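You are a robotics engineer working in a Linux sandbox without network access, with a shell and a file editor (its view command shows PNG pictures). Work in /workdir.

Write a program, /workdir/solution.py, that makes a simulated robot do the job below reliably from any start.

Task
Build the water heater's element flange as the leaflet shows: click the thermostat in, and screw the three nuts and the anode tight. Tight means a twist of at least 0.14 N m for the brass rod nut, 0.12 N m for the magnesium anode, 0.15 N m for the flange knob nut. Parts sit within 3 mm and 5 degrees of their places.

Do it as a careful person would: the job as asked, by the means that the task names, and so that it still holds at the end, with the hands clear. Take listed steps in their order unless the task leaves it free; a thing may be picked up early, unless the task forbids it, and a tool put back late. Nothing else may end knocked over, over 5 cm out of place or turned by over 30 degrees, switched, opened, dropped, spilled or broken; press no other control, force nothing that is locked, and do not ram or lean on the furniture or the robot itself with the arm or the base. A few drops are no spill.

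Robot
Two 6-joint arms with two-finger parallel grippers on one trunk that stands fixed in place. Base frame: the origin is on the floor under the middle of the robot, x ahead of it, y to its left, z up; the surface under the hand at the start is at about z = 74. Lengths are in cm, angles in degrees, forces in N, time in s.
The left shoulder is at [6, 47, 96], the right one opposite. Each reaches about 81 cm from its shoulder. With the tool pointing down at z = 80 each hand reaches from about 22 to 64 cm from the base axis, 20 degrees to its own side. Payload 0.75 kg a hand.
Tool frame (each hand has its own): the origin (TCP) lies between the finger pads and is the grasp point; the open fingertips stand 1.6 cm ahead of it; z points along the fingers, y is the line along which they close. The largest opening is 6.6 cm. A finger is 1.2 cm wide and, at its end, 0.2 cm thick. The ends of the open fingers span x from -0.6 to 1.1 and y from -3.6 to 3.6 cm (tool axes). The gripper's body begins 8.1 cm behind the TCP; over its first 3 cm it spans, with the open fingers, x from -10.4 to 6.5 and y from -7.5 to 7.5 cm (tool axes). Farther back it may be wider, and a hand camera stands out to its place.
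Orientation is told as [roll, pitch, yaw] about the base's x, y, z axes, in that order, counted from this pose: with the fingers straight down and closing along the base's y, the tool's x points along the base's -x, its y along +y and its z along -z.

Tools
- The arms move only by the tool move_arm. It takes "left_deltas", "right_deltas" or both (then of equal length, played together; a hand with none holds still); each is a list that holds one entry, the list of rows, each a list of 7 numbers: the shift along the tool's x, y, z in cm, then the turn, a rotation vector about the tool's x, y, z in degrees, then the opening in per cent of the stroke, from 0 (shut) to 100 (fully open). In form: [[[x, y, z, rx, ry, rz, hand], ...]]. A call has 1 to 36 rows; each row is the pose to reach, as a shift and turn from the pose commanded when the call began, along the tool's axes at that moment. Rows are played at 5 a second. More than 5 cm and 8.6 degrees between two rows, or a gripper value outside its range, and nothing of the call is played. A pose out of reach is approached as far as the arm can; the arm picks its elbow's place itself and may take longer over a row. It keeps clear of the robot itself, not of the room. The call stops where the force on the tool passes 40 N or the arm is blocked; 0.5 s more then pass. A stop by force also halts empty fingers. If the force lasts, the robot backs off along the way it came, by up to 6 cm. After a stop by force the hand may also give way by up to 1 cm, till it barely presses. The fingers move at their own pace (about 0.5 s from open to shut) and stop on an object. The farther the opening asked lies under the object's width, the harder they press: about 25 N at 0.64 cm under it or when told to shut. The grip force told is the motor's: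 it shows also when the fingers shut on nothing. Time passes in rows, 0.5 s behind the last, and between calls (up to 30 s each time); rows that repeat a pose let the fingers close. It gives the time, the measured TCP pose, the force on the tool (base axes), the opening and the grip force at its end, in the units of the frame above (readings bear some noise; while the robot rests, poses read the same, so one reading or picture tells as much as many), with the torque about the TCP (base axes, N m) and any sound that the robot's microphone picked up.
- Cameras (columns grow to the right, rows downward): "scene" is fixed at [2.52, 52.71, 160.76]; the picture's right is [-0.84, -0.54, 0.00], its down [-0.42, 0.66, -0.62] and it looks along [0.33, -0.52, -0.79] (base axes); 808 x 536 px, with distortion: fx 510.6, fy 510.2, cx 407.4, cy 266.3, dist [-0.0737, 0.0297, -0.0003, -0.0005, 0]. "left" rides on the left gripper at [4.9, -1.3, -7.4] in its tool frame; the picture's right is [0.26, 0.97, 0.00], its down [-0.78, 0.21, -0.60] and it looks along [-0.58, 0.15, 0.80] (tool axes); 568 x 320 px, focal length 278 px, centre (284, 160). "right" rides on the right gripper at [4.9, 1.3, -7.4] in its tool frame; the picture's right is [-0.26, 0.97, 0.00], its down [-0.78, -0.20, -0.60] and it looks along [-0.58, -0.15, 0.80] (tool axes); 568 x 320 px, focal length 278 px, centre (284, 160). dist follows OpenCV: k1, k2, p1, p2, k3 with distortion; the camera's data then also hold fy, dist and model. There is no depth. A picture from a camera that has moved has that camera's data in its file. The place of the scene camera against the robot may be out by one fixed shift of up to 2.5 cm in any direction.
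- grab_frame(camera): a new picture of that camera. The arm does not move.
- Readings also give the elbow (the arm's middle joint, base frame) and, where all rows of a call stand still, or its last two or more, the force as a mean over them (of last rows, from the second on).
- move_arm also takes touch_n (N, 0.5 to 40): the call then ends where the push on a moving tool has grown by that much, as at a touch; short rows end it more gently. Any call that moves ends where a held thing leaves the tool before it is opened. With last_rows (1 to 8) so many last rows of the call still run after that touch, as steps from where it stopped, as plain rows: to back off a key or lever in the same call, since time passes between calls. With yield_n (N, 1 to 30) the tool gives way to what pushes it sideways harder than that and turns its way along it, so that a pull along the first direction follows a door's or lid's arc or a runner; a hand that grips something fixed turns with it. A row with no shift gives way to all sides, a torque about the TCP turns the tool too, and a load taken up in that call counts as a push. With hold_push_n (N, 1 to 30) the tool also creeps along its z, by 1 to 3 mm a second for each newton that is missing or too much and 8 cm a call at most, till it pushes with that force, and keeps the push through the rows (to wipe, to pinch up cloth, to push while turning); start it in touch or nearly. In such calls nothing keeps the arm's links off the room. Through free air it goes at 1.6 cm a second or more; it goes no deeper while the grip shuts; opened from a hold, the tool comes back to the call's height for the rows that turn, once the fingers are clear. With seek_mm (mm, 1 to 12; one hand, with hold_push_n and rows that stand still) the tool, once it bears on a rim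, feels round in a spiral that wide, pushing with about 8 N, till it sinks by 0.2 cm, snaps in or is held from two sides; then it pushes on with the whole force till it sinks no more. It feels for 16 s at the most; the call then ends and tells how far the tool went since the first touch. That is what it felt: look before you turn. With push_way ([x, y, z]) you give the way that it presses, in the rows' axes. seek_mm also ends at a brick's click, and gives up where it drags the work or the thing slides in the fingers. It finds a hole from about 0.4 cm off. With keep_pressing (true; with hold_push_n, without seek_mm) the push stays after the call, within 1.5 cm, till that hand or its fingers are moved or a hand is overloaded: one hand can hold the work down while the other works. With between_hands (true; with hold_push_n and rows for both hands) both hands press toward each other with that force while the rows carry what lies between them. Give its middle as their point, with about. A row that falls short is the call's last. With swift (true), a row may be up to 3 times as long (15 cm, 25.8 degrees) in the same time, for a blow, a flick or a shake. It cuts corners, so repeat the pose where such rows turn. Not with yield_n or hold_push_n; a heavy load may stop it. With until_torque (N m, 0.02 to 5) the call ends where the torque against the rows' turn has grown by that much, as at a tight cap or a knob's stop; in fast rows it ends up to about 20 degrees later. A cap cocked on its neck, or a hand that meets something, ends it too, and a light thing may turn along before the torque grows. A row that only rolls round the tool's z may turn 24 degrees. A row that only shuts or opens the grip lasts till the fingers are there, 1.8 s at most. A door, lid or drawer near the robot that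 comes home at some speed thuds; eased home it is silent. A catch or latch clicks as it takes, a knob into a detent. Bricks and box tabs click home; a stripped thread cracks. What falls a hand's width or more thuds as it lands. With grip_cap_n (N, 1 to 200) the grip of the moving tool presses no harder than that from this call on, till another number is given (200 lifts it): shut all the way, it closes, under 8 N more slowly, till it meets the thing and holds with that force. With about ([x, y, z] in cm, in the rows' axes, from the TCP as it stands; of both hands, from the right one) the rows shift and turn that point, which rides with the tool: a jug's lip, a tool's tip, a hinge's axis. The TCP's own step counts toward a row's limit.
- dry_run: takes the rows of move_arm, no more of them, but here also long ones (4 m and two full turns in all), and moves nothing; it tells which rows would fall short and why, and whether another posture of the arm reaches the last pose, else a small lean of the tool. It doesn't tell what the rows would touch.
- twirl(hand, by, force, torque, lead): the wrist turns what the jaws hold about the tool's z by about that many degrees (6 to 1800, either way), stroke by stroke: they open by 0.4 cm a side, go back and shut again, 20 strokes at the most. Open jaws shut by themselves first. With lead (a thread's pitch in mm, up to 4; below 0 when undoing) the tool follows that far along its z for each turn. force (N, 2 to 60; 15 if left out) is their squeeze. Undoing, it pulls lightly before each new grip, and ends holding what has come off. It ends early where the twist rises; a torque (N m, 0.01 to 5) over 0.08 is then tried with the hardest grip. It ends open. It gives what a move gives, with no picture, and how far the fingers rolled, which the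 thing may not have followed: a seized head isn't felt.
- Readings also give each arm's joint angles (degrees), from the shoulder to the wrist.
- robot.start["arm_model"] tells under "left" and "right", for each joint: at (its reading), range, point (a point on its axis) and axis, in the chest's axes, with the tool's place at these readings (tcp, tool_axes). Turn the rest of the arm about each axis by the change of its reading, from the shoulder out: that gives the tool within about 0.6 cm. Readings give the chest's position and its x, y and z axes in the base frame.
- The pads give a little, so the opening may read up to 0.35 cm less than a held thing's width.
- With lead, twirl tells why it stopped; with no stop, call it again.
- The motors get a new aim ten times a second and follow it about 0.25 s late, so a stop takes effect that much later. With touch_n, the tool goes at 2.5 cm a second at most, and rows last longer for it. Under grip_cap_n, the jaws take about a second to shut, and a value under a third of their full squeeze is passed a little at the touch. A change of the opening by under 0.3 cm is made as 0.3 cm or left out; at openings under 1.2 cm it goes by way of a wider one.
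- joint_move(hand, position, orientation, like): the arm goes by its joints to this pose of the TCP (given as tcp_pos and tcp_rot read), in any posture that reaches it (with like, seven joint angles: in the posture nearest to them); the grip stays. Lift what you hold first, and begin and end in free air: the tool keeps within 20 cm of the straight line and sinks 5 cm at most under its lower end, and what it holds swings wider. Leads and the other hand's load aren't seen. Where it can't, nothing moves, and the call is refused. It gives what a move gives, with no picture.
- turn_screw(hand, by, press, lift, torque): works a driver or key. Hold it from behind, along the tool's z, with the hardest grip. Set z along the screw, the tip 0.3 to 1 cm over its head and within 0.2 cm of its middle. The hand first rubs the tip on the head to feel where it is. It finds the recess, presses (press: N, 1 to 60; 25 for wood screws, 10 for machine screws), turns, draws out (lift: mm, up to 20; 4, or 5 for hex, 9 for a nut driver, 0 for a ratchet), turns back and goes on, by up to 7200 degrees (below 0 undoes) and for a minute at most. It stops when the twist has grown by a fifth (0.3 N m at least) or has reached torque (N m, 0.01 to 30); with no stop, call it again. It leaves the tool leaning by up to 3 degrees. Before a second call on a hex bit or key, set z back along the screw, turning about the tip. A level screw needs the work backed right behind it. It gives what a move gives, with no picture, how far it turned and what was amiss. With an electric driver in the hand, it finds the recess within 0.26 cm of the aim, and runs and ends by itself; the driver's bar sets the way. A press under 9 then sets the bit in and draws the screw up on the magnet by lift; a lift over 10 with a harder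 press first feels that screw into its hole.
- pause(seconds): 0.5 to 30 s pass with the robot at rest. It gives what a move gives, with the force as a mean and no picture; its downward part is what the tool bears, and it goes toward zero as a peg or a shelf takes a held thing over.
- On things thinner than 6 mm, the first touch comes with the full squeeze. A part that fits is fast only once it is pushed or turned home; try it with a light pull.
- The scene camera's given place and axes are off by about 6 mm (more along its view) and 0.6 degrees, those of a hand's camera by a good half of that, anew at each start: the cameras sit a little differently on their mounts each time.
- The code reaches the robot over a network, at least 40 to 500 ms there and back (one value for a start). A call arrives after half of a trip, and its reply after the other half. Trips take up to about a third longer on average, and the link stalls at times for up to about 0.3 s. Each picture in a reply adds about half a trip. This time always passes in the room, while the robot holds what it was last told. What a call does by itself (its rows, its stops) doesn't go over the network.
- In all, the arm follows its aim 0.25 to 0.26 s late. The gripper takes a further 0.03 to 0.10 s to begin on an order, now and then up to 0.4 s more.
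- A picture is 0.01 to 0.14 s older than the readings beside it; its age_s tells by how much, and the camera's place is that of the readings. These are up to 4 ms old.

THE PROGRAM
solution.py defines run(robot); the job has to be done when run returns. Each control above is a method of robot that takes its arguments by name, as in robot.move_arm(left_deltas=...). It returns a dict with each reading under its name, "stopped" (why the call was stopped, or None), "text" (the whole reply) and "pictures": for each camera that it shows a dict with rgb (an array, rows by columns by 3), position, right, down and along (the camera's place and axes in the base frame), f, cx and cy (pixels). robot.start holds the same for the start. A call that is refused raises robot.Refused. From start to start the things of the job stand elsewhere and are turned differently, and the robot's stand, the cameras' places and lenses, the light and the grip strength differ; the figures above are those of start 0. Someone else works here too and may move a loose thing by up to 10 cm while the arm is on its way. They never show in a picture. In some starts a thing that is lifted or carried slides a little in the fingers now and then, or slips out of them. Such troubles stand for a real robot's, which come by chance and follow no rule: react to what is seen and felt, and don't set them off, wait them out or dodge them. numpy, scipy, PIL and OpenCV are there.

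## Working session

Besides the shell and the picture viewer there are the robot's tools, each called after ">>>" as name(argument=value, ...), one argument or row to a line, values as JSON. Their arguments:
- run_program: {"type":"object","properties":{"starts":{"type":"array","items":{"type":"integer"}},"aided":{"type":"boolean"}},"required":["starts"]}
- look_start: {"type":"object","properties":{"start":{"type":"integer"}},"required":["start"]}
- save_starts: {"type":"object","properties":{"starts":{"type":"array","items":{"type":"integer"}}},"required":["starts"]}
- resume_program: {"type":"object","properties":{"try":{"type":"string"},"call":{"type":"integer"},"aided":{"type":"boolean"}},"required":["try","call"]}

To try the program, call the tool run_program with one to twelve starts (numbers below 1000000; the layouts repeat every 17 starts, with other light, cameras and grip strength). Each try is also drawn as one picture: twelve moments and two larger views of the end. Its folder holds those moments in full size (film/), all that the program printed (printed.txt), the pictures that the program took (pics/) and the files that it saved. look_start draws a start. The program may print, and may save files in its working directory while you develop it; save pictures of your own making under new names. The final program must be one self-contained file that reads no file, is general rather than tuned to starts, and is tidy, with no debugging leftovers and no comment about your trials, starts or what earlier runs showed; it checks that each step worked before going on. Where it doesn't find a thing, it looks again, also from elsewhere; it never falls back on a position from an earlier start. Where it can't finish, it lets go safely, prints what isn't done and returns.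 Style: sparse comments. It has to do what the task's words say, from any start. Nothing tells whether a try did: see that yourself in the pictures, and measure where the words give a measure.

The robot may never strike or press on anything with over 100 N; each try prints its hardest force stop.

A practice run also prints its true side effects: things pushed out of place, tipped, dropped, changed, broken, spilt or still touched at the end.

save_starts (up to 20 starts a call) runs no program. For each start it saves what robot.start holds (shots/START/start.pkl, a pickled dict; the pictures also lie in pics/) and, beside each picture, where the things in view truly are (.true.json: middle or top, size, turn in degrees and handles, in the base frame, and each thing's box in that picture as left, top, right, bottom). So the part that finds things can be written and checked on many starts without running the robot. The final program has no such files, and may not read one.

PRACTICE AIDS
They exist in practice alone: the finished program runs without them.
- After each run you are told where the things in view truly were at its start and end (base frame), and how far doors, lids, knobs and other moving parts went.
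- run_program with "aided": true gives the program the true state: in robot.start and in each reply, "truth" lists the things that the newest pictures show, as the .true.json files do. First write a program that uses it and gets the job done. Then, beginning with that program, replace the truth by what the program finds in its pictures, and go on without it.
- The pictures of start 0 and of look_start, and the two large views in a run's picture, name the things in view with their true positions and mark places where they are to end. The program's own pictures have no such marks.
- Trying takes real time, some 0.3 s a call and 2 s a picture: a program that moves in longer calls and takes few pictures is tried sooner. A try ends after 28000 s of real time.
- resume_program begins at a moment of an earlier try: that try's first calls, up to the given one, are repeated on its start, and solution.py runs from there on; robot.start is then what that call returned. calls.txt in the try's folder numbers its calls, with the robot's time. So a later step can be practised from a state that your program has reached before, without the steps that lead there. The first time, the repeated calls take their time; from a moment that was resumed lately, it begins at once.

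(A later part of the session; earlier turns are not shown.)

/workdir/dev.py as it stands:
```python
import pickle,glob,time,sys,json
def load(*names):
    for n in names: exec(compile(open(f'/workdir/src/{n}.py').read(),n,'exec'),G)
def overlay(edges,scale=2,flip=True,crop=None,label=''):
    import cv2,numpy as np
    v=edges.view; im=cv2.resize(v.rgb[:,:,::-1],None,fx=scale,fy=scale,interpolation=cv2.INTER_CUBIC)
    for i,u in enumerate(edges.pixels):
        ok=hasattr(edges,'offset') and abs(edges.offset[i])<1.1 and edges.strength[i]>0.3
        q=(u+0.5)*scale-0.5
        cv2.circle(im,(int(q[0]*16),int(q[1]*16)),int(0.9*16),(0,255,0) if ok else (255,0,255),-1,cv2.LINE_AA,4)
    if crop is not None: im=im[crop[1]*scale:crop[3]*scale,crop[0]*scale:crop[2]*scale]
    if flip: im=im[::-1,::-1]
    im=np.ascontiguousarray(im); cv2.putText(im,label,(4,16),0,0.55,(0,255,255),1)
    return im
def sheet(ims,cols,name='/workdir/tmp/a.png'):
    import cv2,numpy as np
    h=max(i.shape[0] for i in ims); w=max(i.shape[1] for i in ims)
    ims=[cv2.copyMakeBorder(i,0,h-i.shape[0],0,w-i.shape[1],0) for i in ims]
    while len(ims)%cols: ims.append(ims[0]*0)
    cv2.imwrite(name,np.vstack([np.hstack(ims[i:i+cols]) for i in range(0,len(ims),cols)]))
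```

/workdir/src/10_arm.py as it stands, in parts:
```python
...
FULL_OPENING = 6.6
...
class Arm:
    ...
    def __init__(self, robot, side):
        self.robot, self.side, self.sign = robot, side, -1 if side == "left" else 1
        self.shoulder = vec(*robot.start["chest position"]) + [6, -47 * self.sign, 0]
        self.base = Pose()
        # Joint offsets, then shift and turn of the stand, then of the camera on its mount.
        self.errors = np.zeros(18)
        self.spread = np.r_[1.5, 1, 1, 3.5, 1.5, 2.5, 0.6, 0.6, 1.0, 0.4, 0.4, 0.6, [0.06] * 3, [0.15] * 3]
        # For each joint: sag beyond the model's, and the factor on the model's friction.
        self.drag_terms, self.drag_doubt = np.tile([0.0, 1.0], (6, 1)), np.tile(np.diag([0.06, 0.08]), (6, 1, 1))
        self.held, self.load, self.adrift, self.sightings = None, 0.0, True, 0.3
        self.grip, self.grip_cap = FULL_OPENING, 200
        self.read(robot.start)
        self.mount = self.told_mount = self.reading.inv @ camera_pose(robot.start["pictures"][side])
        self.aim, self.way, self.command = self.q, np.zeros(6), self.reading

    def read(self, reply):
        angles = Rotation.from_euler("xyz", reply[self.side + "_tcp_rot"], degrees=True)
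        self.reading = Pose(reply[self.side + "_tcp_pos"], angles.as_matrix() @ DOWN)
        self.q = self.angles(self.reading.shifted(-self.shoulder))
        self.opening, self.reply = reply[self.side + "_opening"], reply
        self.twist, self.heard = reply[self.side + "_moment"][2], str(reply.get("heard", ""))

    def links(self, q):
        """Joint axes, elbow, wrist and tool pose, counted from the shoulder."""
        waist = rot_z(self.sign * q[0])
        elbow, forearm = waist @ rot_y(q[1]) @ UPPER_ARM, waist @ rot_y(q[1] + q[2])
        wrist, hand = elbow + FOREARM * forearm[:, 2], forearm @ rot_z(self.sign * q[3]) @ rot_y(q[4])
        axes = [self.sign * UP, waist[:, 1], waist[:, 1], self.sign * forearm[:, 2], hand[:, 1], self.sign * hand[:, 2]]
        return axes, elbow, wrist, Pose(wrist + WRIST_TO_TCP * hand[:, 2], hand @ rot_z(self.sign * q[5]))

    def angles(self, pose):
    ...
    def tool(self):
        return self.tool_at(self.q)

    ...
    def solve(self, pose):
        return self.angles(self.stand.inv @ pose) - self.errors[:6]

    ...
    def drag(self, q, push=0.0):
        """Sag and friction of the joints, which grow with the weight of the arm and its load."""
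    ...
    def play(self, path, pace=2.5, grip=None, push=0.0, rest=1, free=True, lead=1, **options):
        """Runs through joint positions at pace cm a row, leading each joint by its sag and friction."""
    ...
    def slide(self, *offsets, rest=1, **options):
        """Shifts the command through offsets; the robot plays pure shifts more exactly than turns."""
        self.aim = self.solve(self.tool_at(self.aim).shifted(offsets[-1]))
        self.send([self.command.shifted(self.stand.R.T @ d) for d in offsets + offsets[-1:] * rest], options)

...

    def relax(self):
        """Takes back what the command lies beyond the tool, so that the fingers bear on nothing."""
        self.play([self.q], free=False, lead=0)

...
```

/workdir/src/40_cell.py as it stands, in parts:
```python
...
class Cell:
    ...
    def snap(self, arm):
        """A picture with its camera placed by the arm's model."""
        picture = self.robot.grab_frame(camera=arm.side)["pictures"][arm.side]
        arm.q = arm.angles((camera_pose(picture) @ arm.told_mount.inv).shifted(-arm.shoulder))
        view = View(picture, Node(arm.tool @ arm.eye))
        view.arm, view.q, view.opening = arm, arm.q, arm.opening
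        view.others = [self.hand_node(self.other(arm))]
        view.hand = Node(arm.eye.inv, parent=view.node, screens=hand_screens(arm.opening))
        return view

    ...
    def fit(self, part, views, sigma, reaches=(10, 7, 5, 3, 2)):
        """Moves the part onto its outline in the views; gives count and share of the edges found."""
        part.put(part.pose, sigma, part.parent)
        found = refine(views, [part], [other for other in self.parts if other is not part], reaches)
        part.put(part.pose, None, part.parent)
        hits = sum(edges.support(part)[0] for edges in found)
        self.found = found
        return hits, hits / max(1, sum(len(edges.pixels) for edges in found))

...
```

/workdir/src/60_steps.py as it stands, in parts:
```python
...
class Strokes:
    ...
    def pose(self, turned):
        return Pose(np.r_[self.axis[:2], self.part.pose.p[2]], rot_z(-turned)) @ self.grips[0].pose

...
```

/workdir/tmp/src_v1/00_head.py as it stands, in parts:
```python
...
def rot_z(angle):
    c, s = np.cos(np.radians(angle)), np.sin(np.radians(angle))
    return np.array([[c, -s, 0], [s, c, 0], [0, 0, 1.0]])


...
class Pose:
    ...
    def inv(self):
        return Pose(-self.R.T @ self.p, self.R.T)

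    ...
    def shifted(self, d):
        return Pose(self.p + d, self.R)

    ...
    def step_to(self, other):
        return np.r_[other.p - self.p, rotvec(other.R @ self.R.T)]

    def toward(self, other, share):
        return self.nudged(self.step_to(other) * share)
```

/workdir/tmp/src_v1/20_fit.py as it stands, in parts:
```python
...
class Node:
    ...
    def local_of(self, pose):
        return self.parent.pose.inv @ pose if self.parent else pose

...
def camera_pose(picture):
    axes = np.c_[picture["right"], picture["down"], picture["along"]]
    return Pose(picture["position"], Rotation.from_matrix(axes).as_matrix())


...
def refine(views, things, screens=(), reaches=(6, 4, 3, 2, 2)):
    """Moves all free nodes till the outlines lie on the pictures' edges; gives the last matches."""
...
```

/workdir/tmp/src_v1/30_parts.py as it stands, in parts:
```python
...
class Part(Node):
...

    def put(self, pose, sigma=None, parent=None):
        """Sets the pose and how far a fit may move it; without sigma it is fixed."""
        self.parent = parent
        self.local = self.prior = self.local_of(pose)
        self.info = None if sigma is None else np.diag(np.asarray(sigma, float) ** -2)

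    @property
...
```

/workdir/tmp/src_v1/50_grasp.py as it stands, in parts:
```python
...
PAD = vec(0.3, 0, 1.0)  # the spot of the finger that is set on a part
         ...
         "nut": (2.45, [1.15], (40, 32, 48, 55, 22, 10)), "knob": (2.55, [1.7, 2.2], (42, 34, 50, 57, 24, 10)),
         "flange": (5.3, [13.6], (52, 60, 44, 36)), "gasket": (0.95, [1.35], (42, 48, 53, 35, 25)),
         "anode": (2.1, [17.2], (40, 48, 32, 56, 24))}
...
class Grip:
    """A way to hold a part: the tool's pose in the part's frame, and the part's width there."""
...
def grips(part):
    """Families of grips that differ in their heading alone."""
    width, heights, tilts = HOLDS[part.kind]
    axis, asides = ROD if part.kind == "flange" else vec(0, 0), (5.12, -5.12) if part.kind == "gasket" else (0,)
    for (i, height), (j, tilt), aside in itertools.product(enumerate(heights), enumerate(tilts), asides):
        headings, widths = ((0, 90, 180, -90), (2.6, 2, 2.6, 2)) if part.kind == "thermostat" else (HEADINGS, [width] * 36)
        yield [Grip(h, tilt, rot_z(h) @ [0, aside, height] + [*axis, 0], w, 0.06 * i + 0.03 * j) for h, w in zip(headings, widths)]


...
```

```bash
cd /workdir && cat off.py t4.py devl.py lay.py; cat shots/0/pics/000_scene.true.json | head -c 3500; nproc
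```

```text
from devl import *
import lay,sys,time
class Fake:
    class Refused(Exception): pass
    def __init__(s,st): s.start=pickle.load(open(f'/workdir/shots/{st}/start.pkl','rb')); s.t=0; s.truth=[]
def cell_of(st):
    r=Fake(st); cell=Cell(r); truth_parts(cell,lay.layout(st))
    for a in cell.arms: a.aim=a.q=REST
    return cell
def why(cell,arm,part,tool,opening):
    q=arm.solve(tool); hand=hand_balls(opening,arm.sign); balls=cell.arm_balls(arm,q,hand); out=[]
    for name,g in [('room',bulk_gap(cell.room,balls))]+[(p.kind,p.gap(balls)) for p in cell.parts if p is not part]:
        if g.min()<1.2: k=g.argmin(); out.append((name,round(g.min(),2),hand[k,:3].round(1).tolist() if k<len(hand) else 'arm'))
    return q.round(0),round(arm.slack(q)),out
from off import *
def goals(cell):
    yield kind(cell,'thermostat')[0],Pose([*SOCKET,1.0]),1.5,None
    for n,b in enumerate(sorted(kind(cell,'block'),key=lambda p:-p.pose.p[1])): yield b,Pose([*ROD,3.6+2.6*n]),ROD_TOP,None
    yield kind(cell,'nut')[0],Pose([*ROD,17.3]),ROD_TOP,Pose([*ROD,16.6])
    yield kind(cell,'flange')[0],Pose([0,0,3.5]),18,None
    yield kind(cell,'gasket')[0],Pose([0,0,4.45]),19.1,Pose([0,0,3.75])
    for k,s in zip(sorted(kind(cell,'knob'),key=lambda p:-p.pose.p[1]),STUDS): yield k,Pose([*s,4.8]),5.4,Pose([*s,3.75])
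    yield kind(cell,'anode')[0],Pose([*BOSS,5.3]),5.8,None
for st in map(int,sys.argv[1:]):
    cell=cell_of(st); t=time.time(); out=f'{st} {cell.C[:2]}'
    for part,goal,entry,final in goals(cell):
        p=Plan(cell,part,part.pose,goal,entry+2-goal.p[2])
        out+=' | %s %.2f'%(part.kind[:2],p.score)+(' %s t%d h%d'%(p.arm.side[0],p.grip.tilt,wrap(p.goal.yaw+p.grip.heading)) if p.score>-1 else '')
        part.put(final or goal)
    print(out,'%.0fs'%(time.time()-t))
import dev,glob,os; from dev import *; dev.G=globals(); load(*[os.path.basename(f)[:-3] for f in sorted(glob.glob('/workdir/src/*.py'))]); exec(open('/workdir/x_tools.py').read())
def unpack(e,sigma=None):
    pic=dict(e['pic']); pic['rgb']=cv2.imdecode(pic['rgb'],1); v=View(pic,Node(Pose(*e['cam']),sigma))
    v.others=[Node(Pose(*e['other']),screens=hand_screens(e.get('other_opening',6.6)))]; v.e=e; v.opening=e['opening']
    if 'eye' in e: v.hand=Node(Pose(*e['eye']).inv,parent=v.node,screens=hand_screens(e['opening']))
    return v
import json,glob,numpy as np,pickle
def layout(st):
    T=[]
    for f in sorted(glob.glob(f'/workdir/shots/{st}/pics/*.true.json')):
        for t in json.load(open(f))['things']:
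            if not any(t['name']==u['name'] and t['centre']==u['centre'] for u in T): T.append(t)
    return T
KIND={'ceramic element block':'block','sheathed flange':'flange','flange gasket':'gasket','stem thermostat':'thermostat','brass rod nut':'nut','flange knob nut':'knob','magnesium anode':'anode','element carrier':'carrier'}
if __name__=='__main__':
  for st in range(17):
    T=layout(st); b=[t for t in T if 'board' in t['name']][0]; C=np.array(b['centre'])+[3,0,0]; s=f'{st} C{C[:2]}'
    for k in ('block','nut','knob','gasket','flange'):
        s+=' '+k[0].upper()+''.join('(%.0f,%.0f%s)'%(*(np.array(t['centre'])-C)[:2],',%d'%t['yaw'] if k=='flange' else ' T%d'%t['tilt'] if t['tilt']>1 else ' low' if t['foot_top_z'][0]<74.8 else '') for t in T if KIND.get(t['name'])==k)
    print(s,[ (t['name'],(np.array(t['centre'])-C).round(0).tolist(),t['size'],t['yaw']) for t in T if t['name'] not in KIND and 'board' not in t['name']])
{"time_s": 0.0, "things": [{"name": "ceramic element block", "centre": [56.4, 29.4, 76.2], "size": [4.6, 4.6, 2.6], "yaw": 129.0, "tilt": 0, "foot_top_z": [74.9, 77.5], "box": [224, 322, 252, 350]}, {"name": "ceramic element block", "centre": [23.7, 3.9, 76.2], "size": [4.6, 4.6, 2.6], "yaw": -37.0, "tilt": 0, "foot_top_z": [74.9, 77.5], "box": [447, 308, 466, 333]}, {"name": "ceramic element block", "centre": [28.7, 36.1, 76.2], "size": [4.6, 4.6, 2.6], "yaw": -136.0, "tilt": 0, "foot_top_z": [74.9, 77.5], "box": [316, 429, 346, 461]}, {"name": "ceramic element block", "centre": [53.0, 20.3, 76.2], "size": [4.6, 4.6, 2.6], "yaw": 147.0, "tilt": 0, "foot_top_z": [74.9, 77.5], "box": [270, 298, 296, 323]}, {"name": "ceramic element block", "centre": [46.0, 40.2, 76.2], "size": [4.6, 4.6, 2.6], "yaw": 49.0, "tilt": 0, "foot_top_z": [74.9, 77.5],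 "box": [223, 394, 253, 425]}, {"name": "sheathed flange", "centre": [45.5, -19.0, 82.7], "size": [16.3, 16.3, 15.6], "yaw": -90.0, "tilt": 0, "foot_top_z": [74.9, 90.4], "box": [401, 155, 455, 236]}, {"name": "flange gasket", "centre": [32.8, -39.6, 75.5], "size": [11.2, 11.2, 1.2], "yaw": -108.0, "tilt": 0, "foot_top_z": [74.9, 76.1], "box": [485, 161, 532, 196]}, {"name": "stem thermostat", "centre": [34.5, 36.5, 81.1], "size": [2.6, 2.0, 12.5], "yaw": -90.0, "tilt": 0, "foot_top_z": [74.9, 87.4], "box": [289, 401, 313, 440]}, {"name": "brass rod nut", "centre": [45.9, 28.6, 75.6], "size": [2.5, 2.5, 1.4], "yaw": 14.0, "tilt": 0, "foot_top_z": [74.9, 76.3], "box": [276, 354, 290, 368]}, {"name": "flange knob nut", "centre": [24.8, -14.8, 76.1], "size": [2.6, 2.6, 2.4], "yaw": 125.0, "tilt": 0, "foot_top_z": [74.9, 77.3], "box": [486, 249, 498, 263]}, {"name": "flange knob nut", "centre": [32.5, -25.7, 76.1], "size": [2.6, 2.6, 2.4], "yaw": -97.0, "tilt": 0, "foot_top_z": [74.9, 77.3], "box": [478, 204, 490, 218]}, {"name": "magnesium anode", "centre": [50.5, -33.5, 84.2], "size": [2.1, 2.1, 18.5], "yaw": -90.0, "tilt": 0, "foot_top_z": [74.9, 93.4], "box": [430, 102, 443, 156]}, {"name": "element carrier", "centre": [43.5, 2.5, 83.8], "size": [18.0, 12.0, 17.9], "yaw": -90.0, "tilt": 0, "foot_top_z": [74.9, 92.7], "box": [325, 249, 421, 307]}, {"name": "heater flange work board", "centre": [40.5, 2.5, 76.7], "size": [90.0, 36.0, 5.4], "yaw": -90.0, "tilt": 0, "foot_top_z": [74.0, 79.4], "box": [161, 139, 550, 530]}]}2
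```

```bash
cd /workdir && python lay.py | cut -c1-200 && python - <<'E'
import pickle
L=pickle.load(open('runs/025_start7/log.pkl','rb'))
for e in L:
    if e[1]=='grab_frame': print({k:(v if k!='truth' else '') for k,v in e[3].items()}); break
for e in L[-8:]: print(e[0],e[1],e[3].get('t'),e[3].get('stopped'),e[3].get('heard'))
L=pickle.load(open('runs/025_start5/log.pkl','rb'))
print([(e[0],e[3].get('t'),e[3].get('heard')) for e in L if e[3].get('heard')])
E
ls runs/025_start7
```

```text
0 C[43.5  2.5] B(13,27)(-20,1)(-15,34)(10,18)(2,38) N(2,26) K(-19,-17)(-11,-28) G(-11,-42) F(2,-22,-90) []
1 C[48.5  2.5] B(10,30)(-22,2 T24)(-2,38)(8,19)(-1,28) N(12,1) K(-20,14)(-16,-42) G(-18,-25) F(2,-22,-90) [('element flange leaflet', [30.0, 6.0, 11.0], [42.0, 19.3, 26.5], -96.0)]
2 C[43.5  2.5] B(-7,40)(-13,-3)(-5,17)(-9,26)(-15,34) N(12,33) K(-20,7)(-20,-31) G(-5,-45 T9) F(2,-21,103) [('element flange leaflet', [30.0, 8.0, 11.0], [42.0, 19.3, 26.5], -99.0)]
3 C[53.5  2.5] B(-17,14)(-11,25)(10,28)(-16,34)(-22,21 T16) N(-13,4) K(12,-35)(-9,-2) G(1,-46 T8) F(2,-22,-90) []
4 C[53.5 -2.5] B(-16,-6)(3,36)(-21,32)(4,26)(-5,43) N(7,18) K(-16,-19)(-13,1) G(-8,-40) F(-4,-21,1) []
5 C[48.5  2.5] B(4,32)(-3,39)(12,2)(-9,26)(-19,8) N(-13,42) K(-14,1)(-19,-7) G(-8,-41) F(2,-22,-90) []
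6 C[43.5  2.5] B(-19,20)(-18,38)(-11,5)(5,32)(-4,35) N(-4,29) K(-24,-5 T90)(-14,-7) G(-4,-40) F(2,-22,-90) [('element flange leaflet', [27.0, -4.0, 11.0], [42.0, 19.3, 26.5], -92.0)]
7 C[48.5  2.5] B(-19,1)(-17,25)(-12,7)(-1,29)(7,29) N(11,22) K(-16,-37)(11,-9) G(-3,-44) F(2,-22,-90) []
8 C[48.5 -2.5] B(-5,40)(-16,-7)(-19,36)(-10,14)(3,34) N(-12,7) K(-2,17)(18,-24 T90) G(-16,-35) F(2,-22,-90) [('element flange leaflet', [28.0, 7.0, 11.0], [42.0, 19.3, 26.5], -94.0)]
9 C[43.5  2.5] B(2,29)(-6,39)(13,6)(-10,20)(-13,-3) N(8,34) K(12,-3)(-16,11) G(-17,-36) F(0,-24,80) []
10 C[48.5  2.5] B(1,36)(-10,-2)(14,-4)(-21,32)(-15,39) N(1,20) K(-16,-34)(-17,-2) G(-18,-24) F(4,-20,164) []
11 C[53.5  2.5] B(2,17)(12,9)(-16,36)(3,37)(-16,6) N(-22,22 T90) K(-20,-10)(2,-45) G(-16,-30) F(5,-22,-78) []
12 C[48.5  2.5] B(-11,23)(-1,21)(-5,43)(-17,-2)(8,25) N(-16,33) K(-12,-43)(7,-44) G(-17,-32) F(2,-22,-90) []
13 C[43.5  2.5] B(-20,-1)(-6,25)(-11,3)(4,19)(-21,24) N(-5,37) K(-7,16)(6,-41) G(-6,-44) F(6,-22,8) []
14 C[48.5  2.5] B(-10,25)(-3,23)(-22,24 T19)(-12,4)(0,34) N(-19,3) K(-12,-3)(-24,-28 T90) G(-11,-41) F(-6,-21,-3) [('element flange leaflet', [31.0, 5.0, 11.0], [42.0, 19.3, 26.5], -94.0)]
15 C[48.5  2.5] B(-17,11)(12,-4)(6,34)(13,18)(1,24) N(-9,-2) K(-16,-1)(-20,-26) G(-11,-40) F(2,-22,-90) [('element flange leaflet', [30.0, -8.0, 11.0], [42.0, 19.3, 26.5], -96.0)]
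16 C[48.5 -2.5] B(15,29)(-19,5)(12,8)(-23,12 T15)(7,35) N(-8,17) K(-18,-31)(-14,-14) G(-12,-45 T9) F(4,-24,-13) []
{'stopped': None, 'text': 'taken', 'taken': '', 'truth': ''}
109 move_arm 240.6 None None
110 move_arm 242.0 None None
111 move_arm 249.8 stopped in row 25 (left hand): the held thing left the tool; the commanded pose is now the measured one None
112 grab_frame None None None
113 move_arm 251.2 None None
114 move_arm 252.5 None None
115 joint_move 253.3 None None
116 move_arm 255.4 None None
[(50, 80.8, 'snap')]
calls.txt
film
film.png
log.pkl
o000_pre.jpg
o001_held.jpg
o002_over.jpg
o003_over.jpg
o004_align.jpg
o005_align.jpg
o006_check.jpg
o007_check.jpg
pics
printed.txt
solution.py
```

```bash
cd /workdir && python - <<'E'
import pickle
L=pickle.load(open('runs/025_start5/log.pkl','rb'))
for e in L[43:54]:
    r=e[3]; print(e[0],e[1],{k:(v if 'deltas' not in k else (len(v[0]),v[0][-1])) for k,v in e[2].items()},r.get('t'),r.get('left_tcp_pos'),r.get('left_ft_force'),r.get('left_opening'),r.get('heard'))
    if e[0] in (49,50): print(r['text'][:900])
E
python t4.py 0 4
```

```text
44 grab_frame {'camera': 'left'} None None None None None
45 grab_frame {'camera': 'right'} None None None None None
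46 move_arm {'left_deltas': (7, [1.3554, -0.1078, 1.7295, 0.0, 0.0, 0.0, 0.0])} 77.8 [45.28, 0.59, 79.0] [-7.0, 7.9, 12.9] 2.5 None
47 grab_frame {'camera': 'left'} None None None None None
48 grab_frame {'camera': 'right'} None None None None None
49 move_arm {'left_deltas': (5, [0, 0, 0, 0, 0, 0, 0.0]), 'hold_push_n': 20, 'push_way': [0.6159263146509505, -0.04890064259816488, 0.7862846189987343]} 79.8 [45.32, 0.55, 78.96] [-12.9, 15.3, 22.2] 2.5 None
t: 79.8
left_tcp_pos: [45.32, 0.55, 78.96]
left_tcp_rot: [4.4, -38.7, -5.2]
left_ft_force: [-12.9, 15.3, 22.2]
left_mean force: [-11.26, 13.43, 19.87]
left_moment: [0.21, 0.21, 0.22]
left_opening: 2.5
left_grasp_force: 28.3
left_joint angles: [60.2, 53.6, 0.0, 65.2, -45.7, 50.6, 83.2]
left_elbow: [19.8, 22.99, 108.98]
right_tcp_pos: [38.28, -11.65, 82.34]
right_tcp_rot: [0.5, -27.8, 62.1]
right_ft_force: [-0.9, -1.1, 1.1]
right_mean force: [-0.95, -1.41, 1.15]
right_moment: [0.01, 0.11, 0.03]
right_opening: 6.59
right_grasp_force: 0.0
right_joint angles: [43.9, 23.9, 0.0, 110.6, 25.4, 21.0, -40.2]
right_elbow: [18.7, -34.81, 120.99]
left joints allow a turn about the tool's z of: [260.0, -90.0]
chest position: [-0.07, 0.03, 96.0]
chest axes: [[1.0, 0.0, 0.0005], [0.0, 1.0, -0.0003], [-0.0005, 0.0003, 1.0]]
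50 move_arm {'left_deltas': (2, [0.0, 0.0, 0.0, 0.0, 0.0, 0.0, 0.0])} 80.8 [45.32, 0.55, 78.87] [-13.7, 16.1, 20.5] 2.5 snap
t: 80.8
left_tcp_pos: [45.32, 0.55, 78.87]
left_tcp_rot: [4.4, -38.6, -5.2]
left_ft_force: [-13.7, 16.1, 20.5]
left_mean force: [-12.45, 15.42, 21.72]
left_moment: [0.03, 0.15, 0.03]
left_opening: 2.5
left_grasp_force: 27.8
left_joint angles: [60.2, 53.7, 0.0, 65.2, -45.7, 50.6, 83.2]
left_elbow: [19.8, 22.99, 108.98]
right_tcp_pos: [38.28, -11.64, 82.34]
right_tcp_rot: [0.5, -27.8, 62.1]
right_ft_force: [-1.1, -1.9, 0.4]
right_mean force: [-0.91, -1.37, 1.35]
right_moment: [0.0, 0.08, 0.02]
right_opening: 6.59
right_grasp_force: 0.1
right_joint angles: [43.9, 23.9, 0.0, 110.6, 25.4, 20.9, -40.2]
right_elbow: [18.7, -34.81, 120.99]
left joints allow a turn about the tool's z of: [260.0, -90.0]
chest position: [-0.07, 0.04, 96.0]
chest axes: [[1.0, 0.0, 0.0006], [0.0, 1.0, -0.0003], [-0.0006, 0.0003, 1.0]]
heard: snap
51 move_arm {'left_deltas': (2, [0.0, 0.0, 0.0, 0.0, 0.0, 0.0, 62.1212])} 81.8 [45.17, 0.52, 77.91] [-3.1, 4.6, 8.7] 4.12 None
52 move_arm {'left_deltas': (7, [0.2811, 0.1368, -3.551, 0.0203, 0.8786, -0.2601, 62.1212])} 83.8 [42.77, 1.09, 78.37] [3.7, -7.1, -3.8] 4.09 None
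53 move_arm {'right_deltas': (16, [-2.1309, -15.161, -10.997, -1.5697, -25.1553, -3.5696, 100.0])} 88.1 [42.75, 1.12, 78.45] [4.3, -5.8, -3.2] 4.09 None
54 grab_frame {'camera': 'right'} None None None None None
0 [43.5  2.5] | th 0.42 l t30 h0 | bl 0.88 l t42 h-110 | bl 0.73 l t35 h-80 | bl 0.89 l t42 h-80 | bl 0.89 l t42 h-80 | bl 0.89 r t42 h40 | nu 0.89 l t40 h-40 | fl 0.88 r t52 h90 | ga 0.80 r t42 h70 | kn 0.78 l t42 h-130 | kn 0.88 r t42 h20 | an 0.93 r t32 h50 7s
4 [53.5 -2.5] | th -1.00 | bl 0.87 l t42 h-60 | bl 0.89 l t42 h-60 | bl 0.88 l t42 h-50 | bl 0.89 l t42 h-50 | bl 0.89 r t42 h40 | nu 0.89 l t40 h-50 | fl 0.89 r t52 h20 | ga 0.74 r t48 h70 | kn 0.90 l t34 h-40 | kn 0.89 r t42 h70 | an 0.95 r t40 h40 6s
```

```bash
cd /workdir && rm -rf tmp/src_v2 && cp -r src tmp/src_v2 && python - <<'E'
import re
def sub(f,a,b,n=1):
    s=open(f).read(); assert s.count(a)>=1,(f,a); open(f,'w').write(s.replace(a,b) if n==0 else s.replace(a,b,n))
A='src/10_arm.py'
sub(A,'''        self.held, self.load, self.adrift, self.sightings = None, 0.0, True, 0.3
''','''        self.held, self.load, self.adrift, self.sightings, self.heard = None, 0.0, True, 0.3, ""
''')
sub(A,'''        self.twist, self.heard = reply[self.side + "_moment"][2], str(reply.get("heard", ""))
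''','''        self.heard, self.fresh = self.heard + str(reply.get("heard") or ""), True

    def read_camera(self, picture):
        """Takes the joint angles from the camera's told place, which is steadier than the readings."""
        told = camera_pose(picture)
        if self.fresh:
            self.sightings, self.fresh = self.sightings + 1, False
            self.told_mount = self.told_mount.toward(self.reading.inv @ told, 1 / self.sightings)
        self.q = self.angles((told @ self.told_mount.inv).shifted(-self.shoulder))
''')
s=open(A).read()
i=s.index('    def relax(self):'); 
s=s[:i]+'''    def bear_down(self, force, rows=1):
        """Pushes straight down with a force; with none, the fingers cease to bear on anything."""
        self.play([self.q], push=force, rest=rows, free=False, lead=0)

    def settle(self, pose, tolerance, point, sway=1.0):
        """Comes down on a pose again and again, always by the same way, so that friction repeats itself."""
        goal, q = pose(point), self.solve(pose)
        lifted = q - np.r_[[0.4, 1.0, 1.4] + 2.6 * self.drag(q)[1][:3], 0, 0, 0]
        top = self.stand.R @ (self.links(lifted)[2] - self.links(q)[2]) * [sway, sway, 1]
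        if np.abs(self.tool.step_to(pose)[3:]).max() > 0.6 or np.linalg.norm(self.tool(point) - goal) > 0.6:
            self.play([self.solve(pose.shifted(0.5 * top)), self.solve(pose.shifted(0.05 * top))], pace=1.2)
        for share in (0.6, 1, 0.8):
            miss = self.tool(point) - goal
            if share != 0.6 and np.linalg.norm(miss * [1, 1, 0.3]) < tolerance:
                break
            self.slide(*(np.outer([1, 1, 0.6, 0.3, 0.1, 0], top) - share * miss))
            self.aim = q

    def squeeze(self, opening):
        """Opens or shuts the fingers while the arm stays as it is."""
        self.grip = float(np.clip(opening, 0, FULL_OPENING))
        self.slide(np.zeros(3))
'''
s=s.replace('self.grip, self.grip_cap = FULL_OPENING, 200','self.grip = FULL_OPENING')
open(A,'w').write(s)
C='src/40_cell.py'
sub(C,'''        arm.q = arm.angles((camera_pose(picture) @ arm.told_mount.inv).shifted(-arm.shoulder))
''','''        arm.read_camera(picture)
''')
sub(C,'''        part.put(part.pose, sigma, part.parent)
        found = refine(views, [part], [other for other in self.parts if other is not part], reaches)
        part.put(part.pose, None, part.parent)
''','''        lever = np.eye(6)
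        if part.parent:
            lever[:3, 3:] = np.radians(np.cross(part.pose.p - part.parent.tool(PAD), np.eye(3)))
        part.put(part.pose, part.parent)
        part.info = np.linalg.inv(lever @ np.diag(np.square(sigma)) @ lever.T)
        found = refine(views, [part], [other for other in self.parts if other is not part], reaches)
        part.info = None
''')
P='src/30_parts.py'
sub(P,'''    def put(self, pose, sigma=None, parent=None):
        """Sets the pose and how far a fit may move it; without sigma it is fixed."""
        self.parent = parent
        self.local = self.prior = self.local_of(pose)
        self.info = None if sigma is None else np.diag(np.asarray(sigma, float) ** -2)
''','''    def put(self, pose, parent=None):
        self.parent = parent
        self.local = self.prior = self.local_of(pose)
''')
Gf='src/50_grasp.py'
sub(Gf,'(52, 60, 44, 36)','(75, 68, 82, 60, 50)')
sub(Gf,'''        yield [Grip(h, tilt, rot_z(h) @ [0, aside, height] + [*axis, 0], w, 0.06 * i + 0.03 * j) for h, w in zip(headings, widths)]''',
'''        costs = 0.06 * i + 0.03 * j + 0.12 * np.abs(np.sin(np.radians(headings))) * (part.kind == "flange")
        yield [Grip(h, tilt, rot_z(h) @ [0, aside, height] + [*axis, 0], w, c) for h, w, c in zip(headings, widths, costs)]''')
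E
python - <<'E'
import numpy as np
# check the lever matrix: shift at the origin for a turn w about the pivot = w x r
r=np.array([1.,2,3]); w=np.array([.1,-.2,.3]); M=np.cross(r,np.eye(3)); print(M@w, np.cross(w,r))
E
```

```text
[-1.20000000e+00 -5.55111512e-17  4.00000000e-01] [-1.20000000e+00 -5.55111512e-17  4.00000000e-01]
```

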